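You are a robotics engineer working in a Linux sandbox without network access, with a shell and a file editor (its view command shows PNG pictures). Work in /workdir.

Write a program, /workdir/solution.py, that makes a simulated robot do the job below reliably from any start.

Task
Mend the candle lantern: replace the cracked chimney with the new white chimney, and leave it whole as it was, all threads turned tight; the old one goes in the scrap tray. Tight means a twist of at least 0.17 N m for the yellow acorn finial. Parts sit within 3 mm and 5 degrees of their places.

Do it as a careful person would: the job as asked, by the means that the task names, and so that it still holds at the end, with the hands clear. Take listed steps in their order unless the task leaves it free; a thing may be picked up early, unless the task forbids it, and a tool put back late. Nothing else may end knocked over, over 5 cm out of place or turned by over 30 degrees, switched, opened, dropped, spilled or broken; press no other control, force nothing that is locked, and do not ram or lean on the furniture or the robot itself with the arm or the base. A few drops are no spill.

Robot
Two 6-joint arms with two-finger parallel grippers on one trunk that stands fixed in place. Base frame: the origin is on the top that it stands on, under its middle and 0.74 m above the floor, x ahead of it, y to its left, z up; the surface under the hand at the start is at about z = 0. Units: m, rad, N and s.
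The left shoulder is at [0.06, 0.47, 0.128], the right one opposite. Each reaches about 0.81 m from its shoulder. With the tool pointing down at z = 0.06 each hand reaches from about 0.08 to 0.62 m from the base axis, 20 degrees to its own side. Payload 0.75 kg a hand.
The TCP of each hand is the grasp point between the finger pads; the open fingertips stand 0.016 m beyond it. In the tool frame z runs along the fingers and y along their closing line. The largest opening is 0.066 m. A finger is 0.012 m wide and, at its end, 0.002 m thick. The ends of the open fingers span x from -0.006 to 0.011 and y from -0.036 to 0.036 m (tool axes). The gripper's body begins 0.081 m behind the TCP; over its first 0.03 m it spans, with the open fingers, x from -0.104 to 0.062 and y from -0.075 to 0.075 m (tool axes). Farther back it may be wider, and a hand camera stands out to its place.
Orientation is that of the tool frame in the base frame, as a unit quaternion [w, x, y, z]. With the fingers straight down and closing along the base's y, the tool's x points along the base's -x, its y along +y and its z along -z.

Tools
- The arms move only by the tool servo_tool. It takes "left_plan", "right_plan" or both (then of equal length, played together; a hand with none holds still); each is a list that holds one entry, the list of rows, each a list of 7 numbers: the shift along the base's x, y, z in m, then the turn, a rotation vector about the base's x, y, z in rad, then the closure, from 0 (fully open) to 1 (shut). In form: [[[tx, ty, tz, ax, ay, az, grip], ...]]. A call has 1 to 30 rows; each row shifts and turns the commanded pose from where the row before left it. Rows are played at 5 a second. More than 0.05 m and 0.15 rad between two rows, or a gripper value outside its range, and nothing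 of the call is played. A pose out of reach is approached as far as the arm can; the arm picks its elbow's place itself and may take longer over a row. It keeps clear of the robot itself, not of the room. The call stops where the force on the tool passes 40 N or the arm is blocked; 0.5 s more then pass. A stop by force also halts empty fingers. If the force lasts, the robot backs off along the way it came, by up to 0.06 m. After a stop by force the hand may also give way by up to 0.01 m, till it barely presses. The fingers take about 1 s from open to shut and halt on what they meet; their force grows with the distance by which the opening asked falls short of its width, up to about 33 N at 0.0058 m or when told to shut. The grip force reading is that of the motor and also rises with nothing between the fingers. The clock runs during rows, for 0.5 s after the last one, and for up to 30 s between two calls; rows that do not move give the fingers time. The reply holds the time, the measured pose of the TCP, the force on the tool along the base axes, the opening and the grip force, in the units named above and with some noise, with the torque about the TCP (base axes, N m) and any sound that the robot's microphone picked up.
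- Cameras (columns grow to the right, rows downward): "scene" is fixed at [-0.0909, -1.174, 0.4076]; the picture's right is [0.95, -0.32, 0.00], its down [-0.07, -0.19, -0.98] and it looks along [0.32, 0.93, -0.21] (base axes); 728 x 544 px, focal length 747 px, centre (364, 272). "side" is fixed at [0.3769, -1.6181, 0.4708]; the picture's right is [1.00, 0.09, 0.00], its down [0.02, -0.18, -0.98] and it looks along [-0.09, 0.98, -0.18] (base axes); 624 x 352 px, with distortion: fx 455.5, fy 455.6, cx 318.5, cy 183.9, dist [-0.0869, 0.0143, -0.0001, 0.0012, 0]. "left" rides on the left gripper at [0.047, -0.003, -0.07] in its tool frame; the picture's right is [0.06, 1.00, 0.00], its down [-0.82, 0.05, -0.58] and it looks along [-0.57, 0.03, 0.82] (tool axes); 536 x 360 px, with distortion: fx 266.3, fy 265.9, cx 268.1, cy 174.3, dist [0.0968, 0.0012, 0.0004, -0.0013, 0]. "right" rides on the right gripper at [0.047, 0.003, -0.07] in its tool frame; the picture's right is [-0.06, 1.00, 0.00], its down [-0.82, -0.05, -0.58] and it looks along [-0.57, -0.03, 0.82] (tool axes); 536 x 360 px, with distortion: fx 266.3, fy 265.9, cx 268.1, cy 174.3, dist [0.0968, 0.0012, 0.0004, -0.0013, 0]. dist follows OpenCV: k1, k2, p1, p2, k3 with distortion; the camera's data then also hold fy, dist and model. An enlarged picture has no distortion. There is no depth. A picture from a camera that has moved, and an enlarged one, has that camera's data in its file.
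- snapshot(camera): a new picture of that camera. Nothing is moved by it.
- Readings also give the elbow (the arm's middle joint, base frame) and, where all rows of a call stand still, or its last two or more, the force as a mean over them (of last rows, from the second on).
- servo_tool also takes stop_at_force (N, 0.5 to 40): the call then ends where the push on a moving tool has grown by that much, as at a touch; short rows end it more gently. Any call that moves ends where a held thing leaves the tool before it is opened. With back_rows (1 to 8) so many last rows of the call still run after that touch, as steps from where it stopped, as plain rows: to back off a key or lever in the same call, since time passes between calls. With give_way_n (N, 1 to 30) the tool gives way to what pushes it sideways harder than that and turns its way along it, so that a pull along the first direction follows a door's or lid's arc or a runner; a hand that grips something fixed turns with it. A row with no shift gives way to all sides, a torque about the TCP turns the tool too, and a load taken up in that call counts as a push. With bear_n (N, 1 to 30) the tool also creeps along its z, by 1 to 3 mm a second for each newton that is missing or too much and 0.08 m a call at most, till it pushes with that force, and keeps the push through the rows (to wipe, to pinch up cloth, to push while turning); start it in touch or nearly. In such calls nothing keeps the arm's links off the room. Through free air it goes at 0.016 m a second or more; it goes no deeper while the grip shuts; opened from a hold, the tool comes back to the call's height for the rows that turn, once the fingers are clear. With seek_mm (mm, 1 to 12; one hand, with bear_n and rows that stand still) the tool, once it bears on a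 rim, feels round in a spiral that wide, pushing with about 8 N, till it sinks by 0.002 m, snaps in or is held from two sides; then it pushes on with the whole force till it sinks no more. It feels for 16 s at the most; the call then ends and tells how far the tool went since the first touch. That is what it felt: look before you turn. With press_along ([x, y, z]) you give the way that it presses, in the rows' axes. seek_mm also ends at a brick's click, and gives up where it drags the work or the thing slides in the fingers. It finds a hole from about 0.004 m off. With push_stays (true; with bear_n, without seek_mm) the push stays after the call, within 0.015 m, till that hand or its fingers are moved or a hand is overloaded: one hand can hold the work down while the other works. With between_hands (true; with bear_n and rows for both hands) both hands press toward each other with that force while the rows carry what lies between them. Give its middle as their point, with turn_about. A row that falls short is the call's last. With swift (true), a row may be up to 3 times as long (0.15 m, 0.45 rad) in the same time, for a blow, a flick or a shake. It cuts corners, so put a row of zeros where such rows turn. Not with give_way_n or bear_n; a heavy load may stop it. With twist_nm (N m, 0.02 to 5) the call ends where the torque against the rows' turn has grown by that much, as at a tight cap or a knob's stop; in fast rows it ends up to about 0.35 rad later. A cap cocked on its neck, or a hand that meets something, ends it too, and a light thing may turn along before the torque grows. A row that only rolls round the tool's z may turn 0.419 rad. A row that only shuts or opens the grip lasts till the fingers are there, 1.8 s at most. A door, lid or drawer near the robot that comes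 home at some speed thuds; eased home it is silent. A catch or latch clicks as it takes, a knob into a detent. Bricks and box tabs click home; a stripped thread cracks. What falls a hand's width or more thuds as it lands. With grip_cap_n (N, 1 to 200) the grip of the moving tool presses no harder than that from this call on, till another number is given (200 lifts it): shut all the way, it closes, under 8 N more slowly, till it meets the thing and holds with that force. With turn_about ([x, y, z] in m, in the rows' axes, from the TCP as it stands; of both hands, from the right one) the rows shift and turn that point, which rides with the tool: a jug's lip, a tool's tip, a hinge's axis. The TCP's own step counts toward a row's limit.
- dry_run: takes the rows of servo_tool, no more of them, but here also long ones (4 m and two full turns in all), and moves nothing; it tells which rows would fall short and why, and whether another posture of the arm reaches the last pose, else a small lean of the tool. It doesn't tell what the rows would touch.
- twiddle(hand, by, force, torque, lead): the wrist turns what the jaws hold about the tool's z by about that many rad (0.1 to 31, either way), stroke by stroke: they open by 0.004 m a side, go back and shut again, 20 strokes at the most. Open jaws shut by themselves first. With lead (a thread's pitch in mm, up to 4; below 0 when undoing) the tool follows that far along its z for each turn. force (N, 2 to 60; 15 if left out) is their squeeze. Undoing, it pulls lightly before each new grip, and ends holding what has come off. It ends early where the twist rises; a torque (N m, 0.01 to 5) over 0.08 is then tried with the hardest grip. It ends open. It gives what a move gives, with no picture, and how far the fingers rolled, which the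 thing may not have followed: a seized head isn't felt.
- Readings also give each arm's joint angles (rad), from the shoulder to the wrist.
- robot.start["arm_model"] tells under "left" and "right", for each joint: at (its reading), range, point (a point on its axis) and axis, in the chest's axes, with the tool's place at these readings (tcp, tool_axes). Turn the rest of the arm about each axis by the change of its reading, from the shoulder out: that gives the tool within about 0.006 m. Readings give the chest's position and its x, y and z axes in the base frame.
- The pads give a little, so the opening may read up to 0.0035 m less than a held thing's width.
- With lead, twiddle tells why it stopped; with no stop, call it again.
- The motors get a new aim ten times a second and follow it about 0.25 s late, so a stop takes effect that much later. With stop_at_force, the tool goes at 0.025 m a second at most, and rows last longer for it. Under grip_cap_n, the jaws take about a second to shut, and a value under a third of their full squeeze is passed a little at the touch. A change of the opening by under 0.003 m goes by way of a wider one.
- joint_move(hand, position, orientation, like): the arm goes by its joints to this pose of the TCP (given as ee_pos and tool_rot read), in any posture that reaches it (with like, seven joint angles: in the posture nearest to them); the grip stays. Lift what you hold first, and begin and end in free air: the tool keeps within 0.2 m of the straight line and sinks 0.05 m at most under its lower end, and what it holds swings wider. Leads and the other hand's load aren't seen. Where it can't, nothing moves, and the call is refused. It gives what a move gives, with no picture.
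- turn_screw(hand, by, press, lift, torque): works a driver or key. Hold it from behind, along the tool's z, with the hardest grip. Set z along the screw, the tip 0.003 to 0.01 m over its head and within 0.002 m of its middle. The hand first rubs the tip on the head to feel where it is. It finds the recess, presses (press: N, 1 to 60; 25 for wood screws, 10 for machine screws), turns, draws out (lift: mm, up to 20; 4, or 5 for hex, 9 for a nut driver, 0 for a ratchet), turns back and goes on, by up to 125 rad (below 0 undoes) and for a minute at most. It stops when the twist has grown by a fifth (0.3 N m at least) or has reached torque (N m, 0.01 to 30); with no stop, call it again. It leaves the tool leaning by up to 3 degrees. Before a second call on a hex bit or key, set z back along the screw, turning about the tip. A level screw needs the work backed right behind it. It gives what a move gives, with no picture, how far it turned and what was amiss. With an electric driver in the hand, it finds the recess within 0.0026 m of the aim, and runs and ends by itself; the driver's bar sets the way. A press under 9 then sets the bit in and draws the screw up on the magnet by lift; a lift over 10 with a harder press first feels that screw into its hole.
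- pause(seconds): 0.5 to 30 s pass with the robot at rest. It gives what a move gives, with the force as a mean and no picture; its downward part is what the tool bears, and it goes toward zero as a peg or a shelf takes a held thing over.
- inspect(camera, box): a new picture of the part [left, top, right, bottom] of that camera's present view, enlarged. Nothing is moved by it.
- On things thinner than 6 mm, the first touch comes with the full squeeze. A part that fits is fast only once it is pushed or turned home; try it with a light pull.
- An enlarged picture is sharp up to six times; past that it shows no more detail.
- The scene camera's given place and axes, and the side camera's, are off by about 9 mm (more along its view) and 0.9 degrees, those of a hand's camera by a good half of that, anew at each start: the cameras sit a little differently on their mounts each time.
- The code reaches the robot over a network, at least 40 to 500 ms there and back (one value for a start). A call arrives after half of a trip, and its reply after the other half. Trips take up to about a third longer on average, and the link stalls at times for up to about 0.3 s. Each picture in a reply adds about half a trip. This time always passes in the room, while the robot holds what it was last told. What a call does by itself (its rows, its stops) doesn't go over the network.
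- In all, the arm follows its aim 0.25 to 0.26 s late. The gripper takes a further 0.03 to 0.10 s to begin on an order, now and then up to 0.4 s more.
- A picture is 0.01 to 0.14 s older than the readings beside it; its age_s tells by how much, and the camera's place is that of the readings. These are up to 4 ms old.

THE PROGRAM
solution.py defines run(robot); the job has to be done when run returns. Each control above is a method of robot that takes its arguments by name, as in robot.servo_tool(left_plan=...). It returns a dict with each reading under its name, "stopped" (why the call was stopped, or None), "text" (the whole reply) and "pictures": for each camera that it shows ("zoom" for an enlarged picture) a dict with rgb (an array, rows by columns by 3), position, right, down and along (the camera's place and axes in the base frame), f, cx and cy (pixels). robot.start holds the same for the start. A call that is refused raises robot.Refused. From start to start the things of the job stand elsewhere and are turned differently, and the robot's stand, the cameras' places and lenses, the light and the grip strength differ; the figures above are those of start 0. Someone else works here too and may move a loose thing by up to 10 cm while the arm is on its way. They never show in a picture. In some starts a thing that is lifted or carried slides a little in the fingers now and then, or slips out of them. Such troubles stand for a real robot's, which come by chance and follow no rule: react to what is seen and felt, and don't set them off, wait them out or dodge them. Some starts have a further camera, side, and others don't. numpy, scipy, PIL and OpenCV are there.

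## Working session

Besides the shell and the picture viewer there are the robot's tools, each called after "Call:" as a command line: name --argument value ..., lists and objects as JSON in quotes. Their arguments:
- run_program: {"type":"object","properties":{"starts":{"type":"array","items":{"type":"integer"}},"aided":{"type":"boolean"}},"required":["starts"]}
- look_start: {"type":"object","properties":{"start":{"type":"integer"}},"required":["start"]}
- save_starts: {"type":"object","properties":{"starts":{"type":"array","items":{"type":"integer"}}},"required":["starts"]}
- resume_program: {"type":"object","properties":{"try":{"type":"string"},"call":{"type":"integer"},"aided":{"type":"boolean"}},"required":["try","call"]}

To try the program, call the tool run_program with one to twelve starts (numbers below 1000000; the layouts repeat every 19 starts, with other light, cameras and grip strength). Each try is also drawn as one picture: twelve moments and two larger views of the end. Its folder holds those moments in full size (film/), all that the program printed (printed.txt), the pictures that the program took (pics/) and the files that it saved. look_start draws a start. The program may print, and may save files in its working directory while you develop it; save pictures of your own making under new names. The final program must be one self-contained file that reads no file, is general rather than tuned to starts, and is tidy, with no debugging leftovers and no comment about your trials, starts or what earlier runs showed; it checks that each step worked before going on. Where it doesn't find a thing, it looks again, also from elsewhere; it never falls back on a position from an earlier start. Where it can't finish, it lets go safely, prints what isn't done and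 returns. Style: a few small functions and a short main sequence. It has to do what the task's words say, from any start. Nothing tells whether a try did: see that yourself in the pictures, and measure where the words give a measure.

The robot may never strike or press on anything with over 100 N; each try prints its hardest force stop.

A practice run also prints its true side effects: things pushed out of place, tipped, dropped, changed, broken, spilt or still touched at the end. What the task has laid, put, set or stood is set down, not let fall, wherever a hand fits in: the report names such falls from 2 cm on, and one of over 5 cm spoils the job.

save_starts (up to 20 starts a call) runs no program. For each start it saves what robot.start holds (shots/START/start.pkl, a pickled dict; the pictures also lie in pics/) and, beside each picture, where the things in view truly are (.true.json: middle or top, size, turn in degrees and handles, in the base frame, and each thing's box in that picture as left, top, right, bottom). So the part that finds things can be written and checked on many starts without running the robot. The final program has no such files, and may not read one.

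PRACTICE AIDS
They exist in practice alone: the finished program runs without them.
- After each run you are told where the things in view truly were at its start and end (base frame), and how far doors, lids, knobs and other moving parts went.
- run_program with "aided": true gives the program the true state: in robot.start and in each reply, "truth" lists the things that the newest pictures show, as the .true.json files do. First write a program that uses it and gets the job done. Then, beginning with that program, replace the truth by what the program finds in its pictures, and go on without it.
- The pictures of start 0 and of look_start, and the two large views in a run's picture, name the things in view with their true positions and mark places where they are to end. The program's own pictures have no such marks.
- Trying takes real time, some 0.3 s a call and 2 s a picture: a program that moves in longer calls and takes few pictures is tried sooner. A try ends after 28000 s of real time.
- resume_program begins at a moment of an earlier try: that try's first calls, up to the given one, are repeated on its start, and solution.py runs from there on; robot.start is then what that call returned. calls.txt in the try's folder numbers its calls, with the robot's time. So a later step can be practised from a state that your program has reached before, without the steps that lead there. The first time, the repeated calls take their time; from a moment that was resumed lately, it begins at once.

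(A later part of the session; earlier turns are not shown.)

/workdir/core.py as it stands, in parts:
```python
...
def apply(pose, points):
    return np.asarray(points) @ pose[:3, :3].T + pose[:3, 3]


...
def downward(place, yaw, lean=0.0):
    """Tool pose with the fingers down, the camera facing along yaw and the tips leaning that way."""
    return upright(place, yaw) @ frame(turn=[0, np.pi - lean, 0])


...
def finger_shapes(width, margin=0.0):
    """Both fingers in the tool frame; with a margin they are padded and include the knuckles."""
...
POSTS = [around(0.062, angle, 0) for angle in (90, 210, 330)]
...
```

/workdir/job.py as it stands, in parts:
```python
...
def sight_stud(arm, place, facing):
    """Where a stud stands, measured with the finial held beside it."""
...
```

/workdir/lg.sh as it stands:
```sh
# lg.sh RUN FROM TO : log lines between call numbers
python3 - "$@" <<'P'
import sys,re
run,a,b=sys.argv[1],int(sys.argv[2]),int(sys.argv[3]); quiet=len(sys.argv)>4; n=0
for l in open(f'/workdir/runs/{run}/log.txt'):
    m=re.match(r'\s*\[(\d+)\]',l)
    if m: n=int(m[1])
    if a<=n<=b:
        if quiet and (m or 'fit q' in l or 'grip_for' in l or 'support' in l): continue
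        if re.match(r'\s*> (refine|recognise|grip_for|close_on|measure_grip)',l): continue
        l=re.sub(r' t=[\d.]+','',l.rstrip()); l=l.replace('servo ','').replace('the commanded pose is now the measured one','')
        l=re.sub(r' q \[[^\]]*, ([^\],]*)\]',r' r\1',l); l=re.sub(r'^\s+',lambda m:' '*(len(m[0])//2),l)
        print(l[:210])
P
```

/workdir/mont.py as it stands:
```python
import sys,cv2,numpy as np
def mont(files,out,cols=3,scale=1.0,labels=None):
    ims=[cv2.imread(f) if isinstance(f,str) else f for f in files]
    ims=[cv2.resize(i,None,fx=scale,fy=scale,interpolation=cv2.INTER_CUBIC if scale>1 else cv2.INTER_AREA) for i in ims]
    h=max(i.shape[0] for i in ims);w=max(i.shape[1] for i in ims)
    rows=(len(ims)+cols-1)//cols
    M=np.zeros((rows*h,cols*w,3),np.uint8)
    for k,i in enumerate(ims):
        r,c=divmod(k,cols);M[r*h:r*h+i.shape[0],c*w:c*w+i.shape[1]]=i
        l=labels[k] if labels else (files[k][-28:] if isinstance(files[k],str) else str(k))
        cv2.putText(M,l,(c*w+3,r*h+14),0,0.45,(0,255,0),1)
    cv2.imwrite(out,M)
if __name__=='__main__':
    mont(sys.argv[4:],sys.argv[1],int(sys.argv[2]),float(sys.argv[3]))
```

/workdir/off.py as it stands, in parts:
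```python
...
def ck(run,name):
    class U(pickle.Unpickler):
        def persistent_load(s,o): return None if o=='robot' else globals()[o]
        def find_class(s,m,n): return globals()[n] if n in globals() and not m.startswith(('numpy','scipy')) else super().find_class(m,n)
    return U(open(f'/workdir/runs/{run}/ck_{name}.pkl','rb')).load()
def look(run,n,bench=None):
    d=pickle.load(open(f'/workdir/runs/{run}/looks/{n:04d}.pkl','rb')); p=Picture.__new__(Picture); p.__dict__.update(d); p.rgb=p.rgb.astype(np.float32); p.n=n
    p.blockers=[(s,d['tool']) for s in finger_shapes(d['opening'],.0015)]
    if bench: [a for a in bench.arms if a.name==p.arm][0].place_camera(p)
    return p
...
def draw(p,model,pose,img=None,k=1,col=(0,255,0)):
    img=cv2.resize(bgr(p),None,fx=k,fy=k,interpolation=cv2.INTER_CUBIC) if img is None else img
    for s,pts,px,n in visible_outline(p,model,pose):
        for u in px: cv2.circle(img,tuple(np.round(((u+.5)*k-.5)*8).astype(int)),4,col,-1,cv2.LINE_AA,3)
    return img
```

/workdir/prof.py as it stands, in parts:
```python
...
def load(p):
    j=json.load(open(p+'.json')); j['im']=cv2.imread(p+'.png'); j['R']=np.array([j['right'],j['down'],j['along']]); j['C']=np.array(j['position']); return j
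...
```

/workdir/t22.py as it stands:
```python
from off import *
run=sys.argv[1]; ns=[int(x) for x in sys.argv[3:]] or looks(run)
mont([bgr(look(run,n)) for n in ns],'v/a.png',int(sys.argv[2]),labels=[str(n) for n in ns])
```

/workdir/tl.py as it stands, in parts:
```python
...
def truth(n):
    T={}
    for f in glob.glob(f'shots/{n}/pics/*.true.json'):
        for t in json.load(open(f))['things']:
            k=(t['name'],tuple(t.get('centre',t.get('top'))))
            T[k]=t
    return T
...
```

View /workdir/v/a.png

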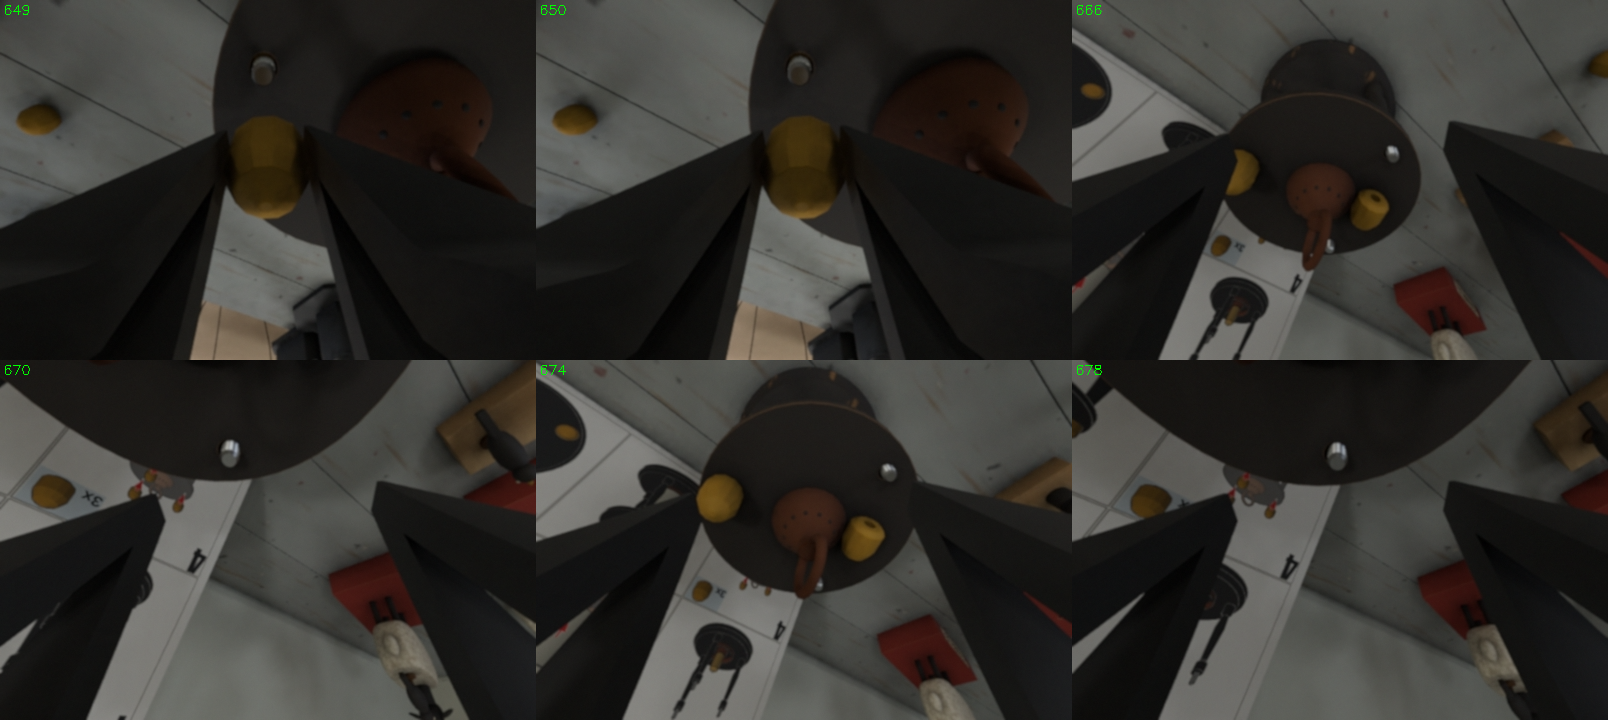

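```bash
cd /workdir && grep -n "\[657\]" runs/033_start45/log.txt; cat > t40.py <<'E'
import re,glob
for d in sorted(glob.glob('runs/03[2-9]_start*')+glob.glob('runs/04*_start*')):
    L=open(d+'/log.txt').read()
    for m in re.finditer(r'< sight_stud([^\n]*)\n(.*?)< lower ([-\d.]+)\n([^\n]*)',L,re.S):
        s=re.findall(r'support ([-\d.]+) z ([\d.]+)',m[2])
        print(d[5:],m[3],' '.join(f'{a}@{b}' for a,b in s),'|',re.sub(r".*?\[(\d+)\].*? p \[.*?, ([\d.]+)\].* F ",r'\1 z\2 F',m[4])[:110])
E
python3 t40.py; ls runs/033_start45/film; ls runs/033_start45/pics | wc -l; ls runs/033_start45/pics | tail -5
```

```text
1288:        [657] servo r t=1235.8 {'twist_nm': 0.1} p [0.3693, -0.0662, 0.1882] q [0.86, 1.716, 0.93] F [4.7, 6.5, 4.0] Tz 0.02 w 0.0187 33.1 STOP stopped in row 11 (right hand): the force on the tool passed its limit at 40 N (the readings are from after the stop); the commanded pose is now the measured one 
032_start0 0.0059 1.9@170.7 2.7@167.7 12.6@167.6 | 487 z0.1894 F[0.5, -0.9, 5.9] Tz 0.05 w 0.0235 32.6  
032_start0 0.0064 1.5@172.6 5.3@168.2 12.9@167.9 | 585 z0.1864 F[-2.3, 2.1, 3.1] Tz 0.03 w 0.0234 32.8  
032_start0 0.0060 1.1@169.6 5.4@167.9 12.4@167.8 | 680 z0.1859 F[-1.7, 1.3, 4.2] Tz 0.06 w 0.0231 32.5  
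032_start15 0.0063 0.9@170.6 -2.5@167.9 7.6@167.8 | 454 z0.1863 F[-0.1, -0.7, 1.8] Tz 0.04 w 0.0231 33.1  
032_start15 0.0074 2.1@172.3 1.4@170.1 0.7@168.3 5.8@168.2 7.8@168.2 | 552 z0.187 F[-0.4, -1.4, 8.3] Tz 0.02 w 0.0235 32.8  
032_start15 0.0058 0.1@172.2 -0.8@168.8 2.0@166.7 8.2@166.7 | 565 z0.1848 F[-1.2, 3.1, -0.2] Tz 0.02 w 0.0235 32.8  
032_start15 0.0059 1.9@172.8 2.6@169.1 11.2@167.4 | 664 z0.1887 F[-0.2, -2.7, 1.5] Tz 0.03 w 0.0234 32.6  
032_start8 0.0080 2.5@171.4 5.1@168.1 6.5@168.1 7.2@168.1 | 491 z0.1907 F[-4.9, 8.8, -5.9] Tz 0.03 w 0.0237 33.2  
032_start8 0.0058 1.9@169.4 8.7@165.9 | 594 z0.1895 F[-3.1, 5.5, -2.1] Tz -0.02 w 0.0235 33.1  
032_start8 0.0070 2.2@171.6 -2.3@168.2 1.5@168.2 6.3@168.2 | 698 z0.1887 F[-3.0, -8.2, -2.0] Tz 0.04 w 0.0233 33.2  
033_start3 0.0067 1.7@168.2 4.2@168.2 6.7@168.1 13.3@167.9 | 507 z0.1911 F[1.7, -4.1, 12.5] Tz 0.04 w 0.0232 33.2  
033_start3 0.0064 2.4@171.7 5.4@167.3 10.3@167.2 | 612 z0.1889 F[-0.4, -1.5, 6.7] Tz 0.05 w 0.0231 32.7  
033_start3 0.0076 2.0@172.0 2.1@168.9 9.3@168.2 | 711 z0.1952 F[-0.7, 0.2, 7.3] Tz 0.04 w 0.0236 32.7  
033_start3 0.0065 1.6@169.6 5.4@167.2 9.5@167.0 | 724 z0.1915 F[-1.1, -2.2, 5.5] Tz 0.08 w 0.0236 33.0  
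033_start39 0.0064 3.1@173.1 5.1@167.5 6.8@167.5 9.7@167.3 | 524 z0.1865 F[-0.9, 0.5, 0.5] Tz 0.05 w 0.0233 33.5  
033_start39 0.0073 3.0@171.4 3.4@168.6 9.1@168.1 | 623 z0.191 F[-1.4, 1.1, 5.0] Tz -0.01 w 0.0235 32.7  
033_start39 0.0061 1.8@171.1 4.7@168.4 7.5@167.0 16.3@166.9 | 639 z0.193 F[-1.3, 2.8, 10.1] Tz 0.0 w 0.0235 32.8  
033_start39 0.0078 1.8@169.7 4.1@168.6 7.0@168.6 11.0@168.2 | 737 z0.1948 F[-0.3, -0.9, 10.6] Tz 0.04 w 0.0234 33.4  
033_start39 0.0061 0.6@166.8 6.1@166.8 7.9@166.6 | 754 z0.1925 F[-1.3, 2.2, -0.6] Tz -0.02 w 0.0234 32.5  
033_start40 0.0064 1.0@168.8 1.6@167.4 5.1@167.3 10.4@167.2 | 521 z0.1909 F[-0.2, 0.6, 2.3] Tz 0.02 w 0.0234 32.8  
033_start40 0.0067 -0.3@169.0 1.2@167.3 9.4@167.0 | 614 z0.1867 F[0.4, -2.1, 6.0] Tz -0.02 w 0.0234 32.6  
033_start40 0.0072 0.8@170.4 2.7@169.3 12.0@168.2 | 712 z0.1871 F[-1.5, -4.8, 3.0] Tz 0.06 w 0.0234 32.9  
033_start45 0.0063 2.0@174.0 4.1@168.0 5.6@168.0 9.2@167.9 | 555 z0.1866 F[5.5, 3.6, 8.0] Tz 0.0 w 0.0234 33.0  
033_start45 0.0068 1.4@174.0 3.9@168.8 6.9@168.9 13.1@168.4 | 657 z0.1882 F[4.7, 6.5, 4.0] Tz 0.02 w 0.0187 33.1 STOP stopped in row 11 (right hand): the force on the tool 
033_start47 0.0065 2.9@172.3 6.9@167.2 7.6@167.2 14.4@167.1 | 549 z0.1865 F[0.5, 1.1, 13.9] Tz 0.01 w 0.0235 33.4  
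033_start47 0.0074 1.9@171.5 4.2@168.0 7.1@168.0 7.1@168.1 | 646 z0.1916 F[0.5, -2.7, 5.1] Tz 0.03 w 0.0236 33.3  
033_start47 0.0071 2.7@168.0 3.2@168.0 10.5@167.9 | 750 z0.1908 F[1.9, 2.3, 5.8] Tz 0.0 w 0.0235 32.7  
033_start50 0.0070 1.6@170.7 7.0@167.8 12.9@167.7 | 481 z0.1856 F[-1.2, -0.8, 9.2] Tz 0.06 w 0.0233 33.7  
033_start50 0.0072 1.8@171.2 6.8@168.5 11.3@168.4 | 589 z0.1848 F[-2.1, -5.2, 2.0] Tz 0.05 w 0.0234 32.7  
033_start50 0.0055 2.3@172.1 1.5@167.8 11.8@166.9 | 686 z0.1838 F[-1.4, 2.4, 5.1] Tz 0.06 w 0.0231 32.8  
033_start52 0.0063 1.0@169.5 2.0@168.2 11.6@168.0 | 500 z0.1913 F[-0.9, -2.1, 3.6] Tz 0.07 w 0.0231 33.2  
033_start54 0.0070 2.5@172.8 3.0@168.3 6.4@168.3 15.4@168.3 | 531 z0.1876 F[1.1, 2.3, 13.8] Tz 0.06 w 0.0233 32.9  
00_0s.png
01_51s.png
02_97s.png
03_151s.png
04_213s.png
05_298s.png
06_462s.png
07_638s.png
08_832s.png
09_974s.png
10_1140s.png
11_1312s.png
224
743_right.png
747_right.json
747_right.png
751_right.json
751_right.png
```

```bash
cd /workdir && cat > t41.py <<'E'
import sys,glob,ast,numpy as np
for d in sorted(sum((glob.glob(f'runs/{p}*') for p in sys.argv[1:]),[])):
    last={}; out=[]
    for l in open(d+'/truth.txt'):
        n,t,rest=l.split(' ',2); T=ast.literal_eval(rest)
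        for name in set(x[0] for x in T):
            xs=[x for x in T if x[0]==name]
            if len(xs)!=1 or name in('yellow acorn finial',): continue
            _,c,tilt,yaw=xs[0]
            if name in last:
                n0,c0,tilt0,yaw0=last[name]; dist=np.hypot(c[0]-c0[0],c[1]-c0[1]); dy=(yaw-yaw0+180)%360-180
                if (name=='black candle lantern' and (dist>.004 or abs(dy)>3)) or (name!='black candle lantern' and dist>.004 and abs(c[2]-c0[2])<.002 and c[2]<.08): out.append(f'{name[-8:]} {n0}->{n} {dist*1e3:.0f}mm {dy:.0f}deg')
            last[name]=(n,c,tilt,yaw)
    print(d[5:],'; '.join(out))
E
python3 t41.py 032 033; sh lg.sh 033_start50 541 560 q;  sh lg.sh 033_start50 680 720
```

```text
032_start0  lantern 43->62 44mm -1deg;  lantern 725->736 5mm -3deg;  lantern 756->773 41mm 2deg
032_start15 
032_start3 
032_start8  lantern 219->231 5mm 1deg; owel leg 420->568 52mm 0deg
033_start3 
033_start39  lantern 63->85 23mm -1deg; owel leg 24->321 52mm 0deg; owel leg 607->616 52mm 0deg; owel leg 631->706 52mm 0deg
033_start40 
033_start45  lantern 602->612 5mm -3deg;  lantern 650->666 33mm -53deg
033_start47  lantern 63->87 18mm 0deg; owel leg 14->364 52mm 0deg
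033_start50  lantern 624->633 21mm 16deg;  lantern 633->643 5mm -4deg;  lantern 681->690 49mm -3deg
033_start52  lantern 183->192 4mm -3deg
033_start54  lantern 61->82 76mm 1deg
CHECKPOINT 9 541
> screw_on  finial n=541
 > start_thread  finial n=541
  > pick  right finial n=541
   > locate  right finial n=541
    < recognise True p[ 325.1 -207.    -0.2] tilt[ 0. -0.] yaw-173.7 TRUE [0.323, -0.209] z0.0 tilt0 yaw-178.0
   > approach right finial p[ 0.  0. 22.] tilt[-0. -0.] yaw33.6 n=546
    ! refine TROUBLE the finial is not where it was
   ! approach TROUBLE the finial is not where it was
  ! pick TROUBLE the finial is not where it was
 ! start_thread TROUBLE the finial is not where it was
! screw_on TROUBLE the finial is not where it was
> clear_hands  n=550
> screw_on  finial n=553
 > start_thread  finial n=553
  > pick  right finial n=553
   > locate  right finial n=553
    < recognise True p[ 243.  -240.9   -0.2] tilt[ 0. -0.] yaw-168.8 TRUE [0.243, -0.241] z0.0 tilt0 yaw-168.0
   > approach right finial p[ 0.  0. 22.] tilt[-0. -0.] yaw33.6 n=556
    < refine  p[ 245.  -240.2   -0.9] tilt[ 0. -0.] yaw-162.4 TRUE [0.243, -0.241] z0.0 tilt0 yaw-168.0
    [682] r  p [0.136, -0.103, 0.1935] r-2.866 F [-1.4, -4.3, -1.4] Tz -0.01 w 0.0235 32.7
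   settle True 1 [ 0.5  0.3  1.2 -0.4 -0.1 -3. ]
    [683] r  p [0.1365, -0.1023, 0.1914] r-2.866 F [-0.3, 1.3, 3.0] Tz -0.02 w 0.0235 33.3
     support 2.3 z 172.1
    [684] r  p [0.1361, -0.103, 0.1871] r-2.866 F [1.1, 2.3, 2.5] Tz 0.0 w 0.0235 33.0
     support 1.5 z 167.8
    [685] r  p [0.1358, -0.1028, 0.1862] r-2.866 F [-0.3, 0.8, 12.8] Tz -0.02 w 0.0235 33.1
     support 11.8 z 166.9
  < lower 0.0055
    [686] r {'twist_nm': 0.1} p [0.1333, -0.1009, 0.1838] r2.927 F [-1.4, 2.4, 5.1] Tz 0.06 w 0.0231 32.8
 < start_thread right
 > regrip right finial 1 n=686
    [687] r  p [0.1333, -0.1008, 0.1838] r2.929 F [-0.5, -0.3, -0.7] Tz -0.03 w 0.0231 32.7
    [688] r  p [0.134, -0.1006, 0.1841] r2.93 F [0.7, 3.3, 1.4] Tz 0.02 w 0.0362 0.0
    [689] r  p [0.1338, -0.1009, 0.1857] r-2.848 F [0.3, 1.3, 2.1] Tz 0.02 w 0.0362 0.1
    fit q=0.02 p[ 133.3 -101.9  164.4] tilt[ 0. -0.] yaw51.7 pic 690
    fit q=0.02 p[ 133.3 -101.9  164.4] tilt[ 0. -0.] yaw51.7 pic 690
  ! refine TROUBLE the finial is not where it was
 ! regrip TROUBLE the finial is not where it was
! screw_on TROUBLE the finial is not where it was
> clear_hands  n=690
    [691] r  p [0.1336, -0.1009, 0.224] r-2.843 F [0.2, 0.7, -4.1] Tz 0.02 w 0.0362 0.0
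    [692] r  p [0.1342, -0.1009, 0.2626] r-2.843 F [-1.5, -6.9, -5.1] Tz -0.01 w 0.0362 0.1
> screw_on  finial n=692
 > go_to_finial  finial n=692
  > locate  right lantern n=692
    [693] r  p [0.1342, -0.1, 0.2625] r-2.843 F [-1.9, -6.8, -5.1] Tz -0.02 w 0.0663 0.1
    [694] r  p [0.1755, -0.1412, 0.2653] r0.047 F [2.4, 6.5, 2.4] Tz 0.0 w 0.0663 0.0
    [695] r  p [0.1754, -0.1414, 0.2652] r0.047 F [1.7, 6.5, 1.1] Tz -0.02 w 0.0663 0.0
    [696] joint r  p [0.1754, -0.1415, 0.2652] r0.047 F [2.5, 6.0, 0.8] Tz 0.0 w 0.0663 0.0
    fit q=0.10 p[192.9 -88.9   1.5] tilt[-0.  -0.1] yaw-134.6 pic 697
    fit q=0.08 p[253.    4.2   0.7] tilt[-0.1  0. ] yaw-136.0 pic 697
    fit q=0.08 p[253.2   4.3   0.6] tilt[-0.  0.] yaw-153.9 pic 697
    fit q=0.08 p[253.2   4.    0.8] tilt[-0. -0.] yaw-113.9 pic 697
    fit q=0.10 p[253.2  -0.7   0.8] tilt[0. 0.] yaw-174.4 pic 697
    fit q=0.08 p[254.1   5.6   0.1] tilt[ 0. -0.] yaw-94.3 pic 697
    fit q=0.70 p[171.3 -42.1   0.9] tilt[0.  0.2] yaw-135.8 pic 697
    fit q=0.55 p[171.3 -42.1   0.9] tilt[0.  0.2] yaw-152.8 pic 697
    fit q=0.54 p[171.4 -42.1   0.9] tilt[0.  0.2] yaw-113.0 pic 697
    fit q=0.50 p[171.3 -42.1   0.9] tilt[0.  0.2] yaw-175.4 pic 697
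    fit q=0.46 p[171.4 -42.1   1. ] tilt[0.  0.2] yaw-93.8 pic 697
    fit q=0.16 p[163.3 -56.9  -1.5] tilt[-0.  0.] yaw-132.7 pic 697
    fit q=0.17 p[164.7 -56.4  -0.6] tilt[-0.  0.] yaw-154.4 pic 697
    fit q=0.21 p[161.1 -57.5   0.2] tilt[-0.   0.1] yaw-118.3 pic 697
    fit q=0.13 p[163.9 -56.6   0.1] tilt[-0.  0.] yaw-174.4 pic 697
    fit q=0.14 p[161.  -59.2   0.4] tilt[-0.1 -0. ] yaw-94.6 pic 697
   < recognise True p[171.3 -42.1   0.9] tilt[0.  0.2] yaw-135.8 TRUE [0.171, -0.044] z0.0 tilt0 yaw-136.0
  < grip_for p[ 0.  0. 22.] tilt[-0. -0.] yaw38.8
  > approach right finial p[ 0.  0. 22.] tilt[-0. -0.] yaw38.8 n=697
    [698] r  p [0.1101, -0.0579, 0.2602] r0.054 F [-0.5, -9.7, -5.8] Tz 0.0 w 0.0663 0.0
    [699] joint r  p [0.1101, -0.0577, 0.2607] r0.054 F [0.2, -8.4, -5.2] Tz 0.01 w 0.0663 0.0
    [700] r  p [0.1123, -0.0562, 0.218] r0.042 F [0.6, 9.6, 3.3] Tz -0.02 w 0.0663 0.1
    fit q=1.00 p[111.7 -58.7 166.8] tilt[0. 0.] yaw-135.7 pic 701
   < refine  p[111.7 -58.7 166.8] tilt[0. 0.] yaw-135.7 TRUE [0.111, -0.06] z0.166 tilt0 yaw26.0
    [702] r  p [0.1123, -0.057, 0.2182] r0.042 F [1.1, 4.9, -0.1] Tz -0.05 w 0.0359 0.0
   settle True 0 [-0.4 -1.8  1.7  2.4 -3.  -2.1]
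    [703] r  p [0.1122, -0.0594, 0.1871] r0.044 F [1.1, 9.4, 2.4] Tz 0.04 w 0.0359 0.0
   settle True 1 [-0.3  0.4 -0.2  3.5 -0.5 -0.8]
 < go_to_finial right
 > regrip right finial 1 n=703
    [704] r  p [0.1124, -0.0606, 0.1864] r-2.843 F [0.7, 1.8, -1.5] Tz -0.01 w 0.0359 0.1
    fit q=0.92 p[112.5 -58.9 166.9] tilt[0. 0.] yaw-135.5 pic 705
  < refine  p[112.5 -58.9 166.9] tilt[0. 0.] yaw-135.5 TRUE [0.111, -0.06] z0.166 tilt0 yaw26.0
    [706] r  p [0.1122, -0.0596, 0.1868] r-2.85 F [-0.5, -5.4, -2.5] Tz 0.01 w 0.0359 0.1
   settle True 1 [ 0.6  0.5  0.2 -0.1 -2.8  1.5]
    [707] r  p [0.1122, -0.0594, 0.1869] r-2.85 F [-1.3, -6.7, -0.8] Tz 0.02 w 0.0234 33.2
 < regrip 0.0055
    [708] r  p [0.1122, -0.0593, 0.1869] r-2.85 F [1.0, 6.3, 7.7] Tz 0.03 w 0.0234 32.5
    [709] r {'twist_nm': 0.1} p [0.1122, -0.0594, 0.1857] r2.946 F [0.5, 4.1, 4.5] Tz 0.03 w 0.0234 32.9
 > regrip right finial 1 n=709
    [710] r  p [0.1122, -0.0594, 0.1857] r2.951 F [0.8, 0.1, 0.5] Tz -0.02 w 0.0234 33.5
    [711] r  p [0.1122, -0.0593, 0.1857] r2.951 F [-0.6, 0.6, -0.4] Tz -0.03 w 0.0366 0.0
    [712] r  p [0.1125, -0.059, 0.1859] r-2.848 F [0.7, 3.4, 1.2] Tz -0.01 w 0.0366 0.1
    fit q=0.98 p[111.9 -58.6 165.7] tilt[0. 0.] yaw-107.1 pic 713
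  < refine  p[111.9 -58.6 165.7] tilt[0. 0.] yaw-107.1 TRUE [0.11, -0.059] z0.165 tilt0 yaw53.0
   settle True 0 [-0.3  0.1 -0.1 -8.3  4.1  2.3]
    [714] r  p [0.1122, -0.059, 0.1859] r-2.85 F [-0.2, 3.2, 0.4] Tz 0.03 w 0.0235 32.6
 < regrip 0.0043
    [715] r  p [0.1122, -0.059, 0.1859] r-2.85 F [-0.4, 7.5, 6.5] Tz -0.01 w 0.0235 33.1
    [716] r {'twist_nm': 0.1} p [0.112, -0.0593, 0.1847] r2.946 F [-1.0, 0.7, 0.3] Tz 0.02 w 0.0235 32.8
 > regrip right finial 1 n=716
    [717] r  p [0.112, -0.0594, 0.1847] r2.948 F [0.0, 0.1, -1.1] Tz 0.01 w 0.0235 32.9
    [718] r  p [0.112, -0.0593, 0.1848] r2.948 F [-0.2, -0.2, -0.6] Tz 0.0 w 0.0363 0.0
    [719] r  p [0.1122, -0.0594, 0.185] r-2.845 F [0.2, 1.7, 1.0] Tz -0.02 w 0.0363 0.1
    fit q=0.95 p[111.9 -58.9 164.6] tilt[ 0. -0.] yaw-78.9 pic 720
  < refine  p[111.9 -58.9 164.6] tilt[ 0. -0.] yaw-78.9 TRUE [0.11, -0.06] z0.164 tilt0 yaw82.0
```

```bash
cd /workdir && grep -ho "thud[^']*\|click[^']*\|crack[s ][^']\{0,20\}" runs/03*/log.txt runs/03*/calls.txt | sort | uniq -c | head; python3 - <<'E'
import pickle
d=pickle.load(open('shots/0/start.pkl','rb')); print(d.keys()); print(d['text'][-600:])
E
cat > t42.py <<'E'
import sys,glob,ast,numpy as np
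d='runs/'+sys.argv[1]; a,b=int(sys.argv[2]),int(sys.argv[3])
for l in open(d+'/truth.txt'):
    n,t,rest=l.split(' ',2); T=ast.literal_eval(rest)
    if not a<=int(n)<=b: continue
    L=[x for x in T if x[0]=='black candle lantern']
    if not L: continue
    _,c,tilt,yaw=L[0]
    print(n,t,c,tilt,yaw,[(x[0][:6],round(np.hypot(x[1][0]-c[0],x[1][1]-c[1])*1e3),x[1][2],x[2],(x[3]-yaw+180)%360-180) for x in T if x[0] in('yellow acorn finial','white chimney','round lantern roof')])
E
python3 t42.py 033_start45 590 700; python3 t42.py 033_start50 600 710
```

```text
dict_keys(['stopped', 'text', 'clock', 'left_ee_pos', 'left_tool_rot', 'left_contact_force', 'left_wrist_torque', 'left_grip_width', 'left_grip_force', 'left_joint angles', 'left_elbow', 'right_ee_pos', 'right_tool_rot', 'right_contact_force', 'right_wrist_torque', 'right_grip_width', 'right_grip_force', 'right_joint angles', 'right_elbow', 'chest position', 'chest axes', 'pictures', 'arm_model'])
_wrist_torque: [0.02, 0.05, 0.01]
left_grip_width: 0.0657
left_grip_force: 0.0
left_joint angles: [1.056, 0.363, 0.0, 0.792, 0.0, 2.0, 1.051]
left_elbow: [0.1394, 0.3295, 0.3875]
right_ee_pos: [0.2664, -0.1114, 0.3079]
right_tool_rot: [-0.004, -0.002, 1.0, -0.007]
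right_contact_force: [-0.5, -0.1, -0.2]
right_wrist_torque: [-0.01, -0.04, 0.0]
right_grip_width: 0.066
right_grip_force: 0.0
right_joint angles: [1.049, 0.265, 0.0, 0.946, 0.002, 1.948, 1.044]
right_elbow: [0.1263, -0.3521, 0.3999]
chest position: [-0.0001, 0.0, 0.1279]
chest axes: [[1.0, 0.0, 0.0], [0.0, 1.0, 0.0], [0.0, 0.0, 1.0]]
593 1101.2 [0.379, -0.134, 0.084] 0 -104.0 [('white ', 1, 0.086, 0, 89.0), ('round ', 0, 0.189, 0, 0.0), ('yellow', 62, 0.177, 0, -70.0), ('yellow', 194, 0.016, 0, 8.0), ('yellow', 279, 0.016, 0, 19.0)]
602 1126.1 [0.378, -0.136, 0.084] 0 -106.0 [('white ', 1, 0.086, 0, 90.0), ('round ', 1, 0.189, 0, 1.0), ('yellow', 62, 0.176, 0, -38.0), ('yellow', 195, 0.016, 0, 10.0), ('yellow', 280, 0.016, 0, 21.0)]
612 1145.1 [0.38, -0.131, 0.084] 0 -109.0 [('white ', 1, 0.086, 0, 90.0), ('round ', 0, 0.189, 0, 1.0), ('yellow', 62, 0.175, 0, 136.0), ('yellow', 192, 0.016, 0, 13.0), ('yellow', 278, 0.016, 0, 24.0)]
626 1175.2 [0.379, -0.131, 0.084] 0 -109.0 [('white ', 1, 0.086, 0, 89.0), ('round ', 1, 0.189, 0, 0.0), ('yellow', 62, 0.175, 0, 135.0), ('yellow', 192, 0.016, 0, 13.0), ('yellow', 277, 0.016, 0, 24.0)]
630 1182.3 [0.379, -0.131, 0.084] 0 -109.0 [('white ', 1, 0.086, 0, 89.0), ('round ', 1, 0.189, 0, 0.0), ('yellow', 62, 0.175, 0, 135.0), ('yellow', 192, 0.016, 0, 13.0), ('yellow', 277, 0.016, 0, 24.0)]
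640 1200.6 [0.379, -0.131, 0.084] 0 -109.0 [('white ', 1, 0.086, 0, 89.0), ('round ', 1, 0.189, 0, 0.0), ('yellow', 62, 0.175, 0, 135.0), ('yellow', 190, 0.263, 13, 14.0), ('yellow', 277, 0.016, 0, 24.0)]
643 1206.3 [0.379, -0.131, 0.084] 0 -109.0 [('white ', 1, 0.086, 0, 89.0), ('round ', 1, 0.189, 0, 0.0), ('yellow', 62, 0.175, 0, 135.0), ('yellow', 64, 0.262, 1, -8.0), ('yellow', 277, 0.016, 0, 24.0)]
649 1218.9 [0.379, -0.131, 0.084] 0 -109.0 [('white ', 1, 0.086, 0, 89.0), ('round ', 1, 0.189, 0, 0.0), ('yellow', 62, 0.175, 0, 135.0), ('yellow', 56, 0.196, 1, 164.0), ('yellow', 277, 0.016, 0, 24.0)]
650 1218.9 [0.379, -0.131, 0.084] 0 -109.0 [('white ', 1, 0.086, 0, 89.0), ('round ', 1, 0.189, 0, 0.0), ('yellow', 62, 0.175, 0, 135.0), ('yellow', 56, 0.196, 1, 164.0), ('yellow', 277, 0.016, 0, 24.0)]
666 1250.9 [0.411, -0.125, 0.084] 0 -162.0 [('white ', 1, 0.086, 0, 95.0), ('round ', 1, 0.189, 0, 0.0), ('yellow', 62, 0.176, 0, 158.0), ('yellow', 37, 0.173, 90, 93.0), ('yellow', 298, 0.016, 0, 77.0)]
670 1263.1 [0.411, -0.125, 0.084] 0 -162.0 [('white ', 1, 0.086, 0, 95.0), ('round ', 1, 0.189, 0, 0.0), ('yellow', 62, 0.176, 0, 158.0), ('yellow', 37, 0.173, 90, 93.0), ('yellow', 298, 0.016, 0, 77.0)]
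674 1269.8 [0.411, -0.125, 0.084] 0 -162.0 [('white ', 1, 0.086, 0, 95.0), ('round ', 1, 0.189, 0, 0.0), ('yellow', 62, 0.176, 0, 158.0), ('yellow', 37, 0.173, 90, 93.0), ('yellow', 298, 0.016, 0, 77.0)]
678 1282.2 [0.411, -0.125, 0.084] 0 -162.0 [('white ', 1, 0.086, 0, 95.0), ('round ', 1, 0.189, 0, 0.0), ('yellow', 62, 0.176, 0, 158.0), ('yellow', 37, 0.173, 90, 93.0), ('yellow', 298, 0.016, 0, 77.0)]
682 1288.9 [0.411, -0.125, 0.084] 0 -162.0 [('white ', 1, 0.086, 0, 95.0), ('round ', 1, 0.189, 0, 0.0), ('yellow', 62, 0.176, 0, 158.0), ('yellow', 37, 0.173, 90, 93.0), ('yellow', 298, 0.016, 0, 77.0)]
686 1295.8 [0.411, -0.125, 0.084] 0 -162.0 [('white ', 1, 0.086, 0, 95.0), ('round ', 1, 0.189, 0, 0.0), ('yellow', 62, 0.176, 0, 158.0), ('yellow', 37, 0.173, 90, 93.0), ('yellow', 298, 0.016, 0, 77.0)]
690 1302.5 [0.411, -0.125, 0.084] 0 -162.0 [('white ', 1, 0.086, 0, 95.0), ('round ', 1, 0.189, 0, 0.0), ('yellow', 62, 0.176, 0, 158.0), ('yellow', 37, 0.173, 90, 93.0), ('yellow', 298, 0.016, 0, 77.0)]
694 1309.3 [0.411, -0.125, 0.084] 0 -162.0 [('white ', 1, 0.086, 0, 95.0), ('round ', 1, 0.189, 0, 0.0), ('yellow', 62, 0.176, 0, 158.0), ('yellow', 37, 0.173, 90, 93.0), ('yellow', 298, 0.016, 0, 77.0)]
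601 1194.0 [0.178, -0.086, 0.084] 0 -142.0 [('white ', 1, 0.086, 0, 113.0), ('round ', 1, 0.189, 0, 0.0), ('yellow', 62, 0.175, 0, 137.0), ('yellow', 61, 0.181, 0, -146.0), ('yellow', 456, 0.016, 0, -90.0)]
609 1210.0 [0.177, -0.085, 0.084] 0 -144.0 [('white ', 2, 0.086, 0, 113.0), ('round ', 2, 0.189, 0, 0.0), ('yellow', 62, 0.175, 0, 137.0), ('yellow', 62, 0.18, 0, -115.0), ('yellow', 457, 0.016, 0, -88.0)]
617 1227.0 [0.176, -0.085, 0.084] 0 -143.0 [('white ', 1, 0.086, 0, 112.0), ('round ', 1, 0.189, 0, 0.0), ('yellow', 62, 0.175, 0, 137.0), ('yellow', 62, 0.178, 0, -87.0), ('yellow', 458, 0.016, 0, -89.0)]
624 1242.8 [0.177, -0.084, 0.084] 0 -145.0 [('white ', 2, 0.086, 0, 112.0), ('round ', 2, 0.189, 0, 0.0), ('yellow', 62, 0.175, 0, 137.0), ('yellow', 63, 0.177, 0, -53.0), ('yellow', 458, 0.016, 0, -87.0)]
633 1268.8 [0.197, -0.091, 0.084] 0 -129.0 [('white ', 0, 0.086, 0, 112.0), ('round ', 1, 0.189, 0, 0.0), ('yellow', 61, 0.175, 0, 137.0), ('yellow', 62, 0.176, 0, -13.0), ('yellow', 445, 0.016, 0, -103.0)]
643 1289.0 [0.193, -0.088, 0.084] 0 -133.0 [('white ', 0, 0.086, 0, 112.0), ('round ', 1, 0.189, 0, 0.0), ('yellow', 62, 0.175, 0, 137.0), ('yellow', 62, 0.175, 0, 154.0), ('yellow', 449, 0.016, 0, -99.0)]
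657 1322.0 [0.193, -0.088, 0.084] 0 -133.0 [('white ', 1, 0.086, 0, 112.0), ('round ', 1, 0.189, 0, -1.0), ('yellow', 62, 0.175, 0, 137.0), ('yellow', 62, 0.175, 0, 145.0), ('yellow', 449, 0.016, 0, -99.0)]
661 1330.0 [0.193, -0.088, 0.084] 0 -133.0 [('white ', 1, 0.086, 0, 112.0), ('round ', 1, 0.189, 0, -1.0), ('yellow', 62, 0.175, 0, 137.0), ('yellow', 62, 0.175, 0, 145.0), ('yellow', 449, 0.016, 0, -99.0)]
671 1350.4 [0.193, -0.088, 0.084] 0 -133.0 [('white ', 1, 0.086, 0, 112.0), ('round ', 1, 0.189, 0, -1.0), ('yellow', 62, 0.175, 0, 137.0), ('yellow', 62, 0.175, 0, 145.0), ('yellow', 450, 0.26, 0, -100.0)]
674 1356.6 [0.193, -0.088, 0.084] 0 -133.0 [('white ', 1, 0.086, 0, 112.0), ('round ', 1, 0.189, 0, -1.0), ('yellow', 62, 0.175, 0, 137.0), ('yellow', 62, 0.175, 0, 145.0), ('yellow', 65, 0.261, 0, -18.0)]
680 1372.3 [0.193, -0.088, 0.084] 0 -133.0 [('white ', 1, 0.086, 0, 112.0), ('round ', 1, 0.189, 0, -1.0), ('yellow', 62, 0.175, 0, 137.0), ('yellow', 62, 0.175, 0, 145.0), ('yellow', 74, 0.197, 1, 154.0)]
681 1372.3 [0.193, -0.088, 0.084] 0 -133.0 [('white ', 1, 0.086, 0, 112.0), ('round ', 1, 0.189, 0, -1.0), ('yellow', 62, 0.175, 0, 137.0), ('yellow', 62, 0.175, 0, 145.0), ('yellow', 74, 0.197, 1, 154.0)]
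690 1392.6 [0.171, -0.044, 0.084] 0 -136.0 [('white ', 0, 0.086, 0, 113.0), ('round ', 1, 0.189, 0, 0.0), ('yellow', 62, 0.175, 0, 138.0), ('yellow', 61, 0.175, 0, 146.0), ('yellow', 62, 0.182, 0, 162.0)]
697 1407.7 [0.171, -0.044, 0.084] 0 -136.0 [('white ', 0, 0.086, 0, 113.0), ('round ', 1, 0.189, 0, 0.0), ('yellow', 62, 0.175, 0, 138.0), ('yellow', 61, 0.175, 0, 146.0), ('yellow', 62, 0.182, 0, 162.0)]
701 1420.3 [0.171, -0.044, 0.084] 0 -136.0 [('white ', 0, 0.086, 0, 113.0), ('round ', 1, 0.189, 0, 0.0), ('yellow', 62, 0.175, 0, 138.0), ('yellow', 61, 0.175, 0, 146.0), ('yellow', 62, 0.182, 0, 162.0)]
705 1426.7 [0.171, -0.044, 0.084] 0 -136.0 [('white ', 0, 0.086, 0, 113.0), ('round ', 1, 0.189, 0, 0.0), ('yellow', 62, 0.175, 0, 138.0), ('yellow', 61, 0.175, 0, 146.0), ('yellow', 62, 0.182, 0, 162.0)]
```

```bash
cd /workdir && sh lg.sh 033_start50 617 645 | grep -v "fit q" | cut -c1-170; python3 - <<'E'
exec(open('off.py').read())
for d in sorted(glob.glob('runs/03[23]*')):
    b=ck(d[5:],'0'); print(d[5:],[(a.mount[:3,3]*1e3).round(0) for a in b.arms],[np.degrees(a.offsets).round(1) for a in b.arms][1])
E
python3 t22.py 033_start50 3 617 624 633 643 681 690
```

```text
    [618] r  p [0.2025, -0.0267, 0.184] r-2.85 F [0.2, 0.4, 0.7] Tz -0.03 w 0.0237 33.0
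 < regrip 0.0028
    [619] r  p [0.2024, -0.0267, 0.184] r-2.85 F [2.9, 8.3, 5.2] Tz -0.01 w 0.0237 33.2
    [620] r {'twist_nm': 0.1} p [0.2022, -0.0257, 0.1828] r2.939 F [0.5, 3.2, -0.8] Tz 0.04 w 0.0233 32.9
 > regrip right finial 1 n=620
    [621] r  p [0.2022, -0.0257, 0.1828] r2.943 F [-0.4, 0.4, -0.3] Tz 0.0 w 0.0233 32.9
    [622] r  p [0.202, -0.0247, 0.182] r2.943 F [-0.6, 1.2, -1.4] Tz 0.0 w 0.0368 0.0
    [623] r  p [0.2019, -0.0251, 0.1818] r-2.847 F [1.5, 5.1, 0.9] Tz 0.0 w 0.0368 0.1
  < refine  p[205.1 -26.6 163. ] tilt[-0. -0.] yaw166.3 TRUE [0.204, -0.027] z0.162 tilt0 yaw162.0
    [625] r  p [0.2047, -0.0272, 0.182] r-2.855 F [-3.5, -9.1, -2.9] Tz -0.02 w 0.0368 0.1
   settle True 1 [ 0.3  0.5  1.  -1.3  0.2 -3.9]
    [626] r  p [0.2047, -0.0271, 0.1821] r-2.855 F [-3.2, -7.9, 0.2] Tz -0.03 w 0.0234 33.0
 < regrip 0.0017
    [627] r  p [0.2047, -0.0273, 0.182] r-2.852 F [4.8, 12.2, 6.6] Tz -0.03 w 0.0234 33.2
    [628] r {'twist_nm': 0.1} p [0.2039, -0.0278, 0.1814] r0.154 F [2.5, 7.7, 2.0] Tz 0.1 w 0.0234 33.3
    [629] r {'twist_nm': 0.1} p [0.203, -0.0283, 0.1809] r2.957 F [1.2, -2.5, -2.0] Tz 0.02 w 0.0234 33.0
 > regrip right finial 1 n=629
    [630] r  p [0.2031, -0.0283, 0.1809] r2.957 F [-0.5, -4.0, -2.5] Tz 0.05 w 0.0234 32.7
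    [631] r  p [0.2027, -0.0282, 0.1811] r2.96 F [-1.1, -4.0, -2.7] Tz 0.05 w 0.0364 0.0
    [632] r  p [0.202, -0.0291, 0.1819] r-2.84 F [-0.9, -2.2, -1.7] Tz 0.0 w 0.0364 0.0
  < refine  p[208.1 -28.8 161.8] tilt[-0. -0.] yaw-166.5 TRUE [0.207, -0.03] z0.161 tilt0 yaw-142.0
    [634] r  p [0.2085, -0.0289, 0.1824] r-2.845 F [-2.6, -9.5, -3.2] Tz 0.0 w 0.0364 0.0
   settle True 1 [-0.5 -0.1 -0.6  0.5  0.5  7. ]
    [635] r  p [0.2084, -0.0287, 0.1825] r-2.845 F [-2.6, -7.6, -0.7] Tz 0.0 w 0.0234 32.3
 < regrip 0.0005
    [636] r  p [0.2084, -0.0286, 0.1824] r-2.841 F [0.6, -1.3, 10.0] Tz 0.0 w 0.0234 33.0
    [637] r {'twist_nm': 0.1} p [0.2068, -0.028, 0.1816] r0.157 F [0.7, 1.9, 10.8] Tz 0.02 w 0.0234 32.7
    [638] r {'twist_nm': 0.1} p [0.2066, -0.0276, 0.1815] r0.654 F [-0.7, -3.0, -0.8] Tz -0.19 w 0.0234 33.0 STOP stopped in row 6 (right hand): the torque grew by the am
    [639] joint r  p [0.2066, -0.0276, 0.1815] r0.649 F [-1.3, -2.6, -0.9] Tz 0.03 w 0.0234 33.1
 > tighten right finial [202.2 -27.6 166.9] n=639
  > regrip right finial 1 n=639
    [640] r  p [0.2066, -0.0276, 0.1815] r0.649 F [-0.2, -1.4, -0.4] Tz -0.02 w 0.0234 33.4
    [641] r  p [0.2062, -0.0275, 0.1817] r0.649 F [-0.5, -1.7, -1.3] Tz -0.03 w 0.0364 0.1
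    [642] r  p [0.2054, -0.028, 0.182] r-2.841 F [-2.6, -7.8, -4.2] Tz 0.01 w 0.0364 0.1
   < refine  p[208.7 -26.9 161.4] tilt[-0. -0.] yaw-6.3 TRUE [0.207, -0.028] z0.16 tilt0 yaw21.0
    [644] r  p [0.2087, -0.0265, 0.1813] r-2.85 F [-4.0, -10.0, -4.3] Tz -0.01 w 0.0364 0.0
   settle True 1 [-0.2 -0.6  0.   0.8 -0.2  1.2]
    [645] r  p [0.209, -0.0265, 0.1814] r-2.855 F [-0.8, -5.2, -0.1] Tz 0.0 w 0.0237 32.9
  < regrip 0.0001Traceback (most recent call last):
  File "<stdin>", line 3, in <module>
AttributeError: 'tuple' object has no attribute 'arms'
```

View /workdir/v/a.png

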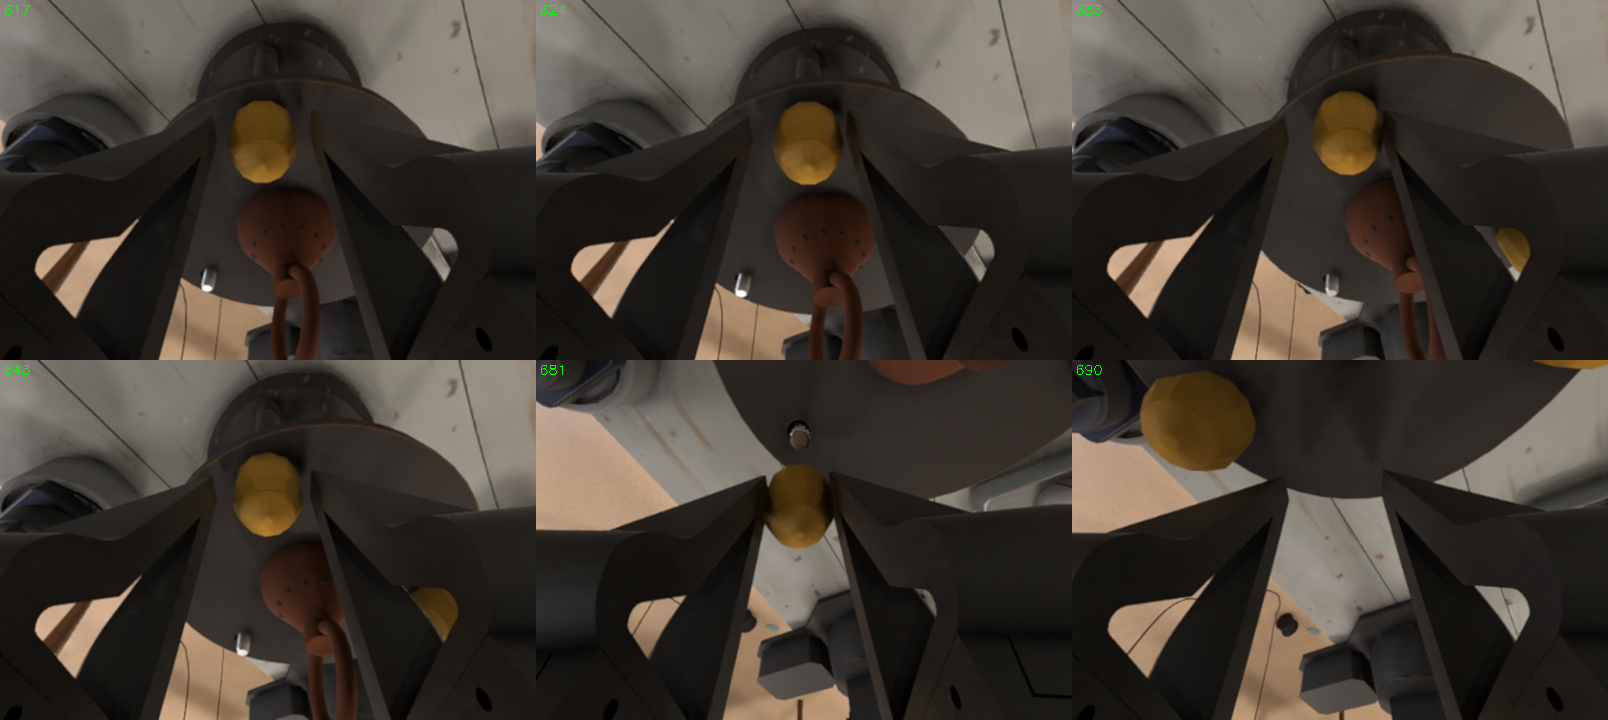

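```bash
cd /workdir && python3 - <<'E'
exec(open('off.py').read())
for d in sorted(glob.glob('runs/03[23]*')):
    b=ck(d[5:],'0')[1]; print(d[5:],[(a.mount[:3,3]*1e3).round(0) for a in b.arms],[np.degrees(a.offsets).round(1) for a in b.arms][1])
# clearance finger-ring
a,w=np.meshgrid(np.linspace(0,6.28,80),np.linspace(0,6.28,24)); r=17+3*np.cos(w)
P=np.c_[(r*np.cos(a)).ravel(),(3*np.sin(w)).ravel(),(208+r*np.sin(a)).ravel()]/1000
for post in POSTS[:2]:
  for z in (0.180,0.183,0.186,0.189,0.195):
    out=[]
    for width in (0.0234,0.030,0.033,0.036):
        best=1
        for yaw in np.arange(0,6.28,.05):
            T=inv(downward(post+[0,0,z],yaw)); Q=apply(T,P)
            for s in finger_shapes(width): best=min(best,(Q@s.planes[:,:3].T+s.planes[:,3]).max(1).min())
        out.append(round(best*1e3,1))
    print(post.round(3),z,out)
E
python3 - <<'E'
exec(open('/workdir/off.py').read())
p=look('033_start50',690); im=draw(p,finger_shapes(p.opening),p.tool,k=3); im=np.clip(im*2.0,0,255).astype(np.uint8); cv2.imwrite('/workdir/v/a.png',im)
E
```

```text
032_start0 [array([ 42.,  -1., -67.]), array([ 48.,   3., -71.])] [-0.1  0.  -0.1  1.2 -1.8 -3.5]
032_start15 [array([ 51.,  -4., -77.]), array([ 44.,   3., -72.])] [-0.7 -0.1  0.2  1.2 -0.3 -0.8]
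032_start3 [array([ 53.,  -7., -70.]), array([ 58.,   6., -80.])] [-0.8  0.3  0.1  1.5  0.8  2.8]
032_start8 [array([ 51.,  -0., -74.]), array([ 49.,   9., -76.])] [-0.5 -0.   0.  -0.9  1.6 -0.5]
033_start3 [array([ 53.,  -7., -70.]), array([ 58.,   6., -80.])] [-0.7  0.3  0.1  1.5  0.8  2.9]
033_start39 [array([ 53.,  -1., -79.]), array([ 49.,   6., -74.])] [ 0.   0.  -0.1  0.4  1.3 -4. ]
033_start40 [array([ 54., -10., -79.]), array([ 44.,   8., -72.])] [-1.1 -0.1 -0.1  2.1  1.5 -0.8]
033_start45 [array([ 53.,  -1., -69.]), array([ 44.,   3., -59.])] [-1.2 -0.  -0.1  1.9 -1.   2.8]
033_start47 [array([ 43.,   6., -73.]), array([ 54.,   6., -71.])] [ 0.4  0.1  0.1 -3.1  0.9 -0.5]
033_start50 [array([ 49.,  -3., -70.]), array([ 47.,   4., -78.])] [-0.4 -0.1 -0.2  0.9  0.1 -2.8]
033_start52 [array([ 49.,  -2., -69.]), array([ 46.,   0., -67.])] [-0.2  0.2  0.4 -0.8 -1.3 -2.2]
033_start54 [array([ 48.,  -0., -68.]), array([ 44.,   5., -70.])] [-0.3  0.1  0.   1.3 -2.8 -2.3]
[0.    0.062 0.   ] 0.18 [np.float64(9.2), np.float64(7.2), np.float64(6.2), np.float64(5.4)]
[0.    0.062 0.   ] 0.183 [np.float64(10.2), np.float64(8.4), np.float64(7.3), np.float64(6.6)]
[0.    0.062 0.   ] 0.186 [np.float64(11.3), np.float64(9.5), np.float64(8.5), np.float64(7.7)]
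[0.    0.062 0.   ] 0.189 [np.float64(12.4), np.float64(10.5), np.float64(9.7), np.float64(8.7)]
[0.    0.062 0.   ] 0.195 [np.float64(14.5), np.float64(12.4), np.float64(11.5), np.float64(10.9)]
[-0.054 -0.031  0.   ] 0.18 [np.float64(3.9), np.float64(1.9), np.float64(1.0), np.float64(0.1)]
[-0.054 -0.031  0.   ] 0.183 [np.float64(4.9), np.float64(2.9), np.float64(2.0), np.float64(1.1)]
[-0.054 -0.031  0.   ] 0.186 [np.float64(5.9), np.float64(3.9), np.float64(2.9), np.float64(2.0)]
[-0.054 -0.031  0.   ] 0.189 [np.float64(6.9), np.float64(4.9), np.float64(3.9), np.float64(3.0)]
[-0.054 -0.031  0.   ] 0.195 [np.float64(8.7), np.float64(6.8), np.float64(6.0), np.float64(5.1)]
```

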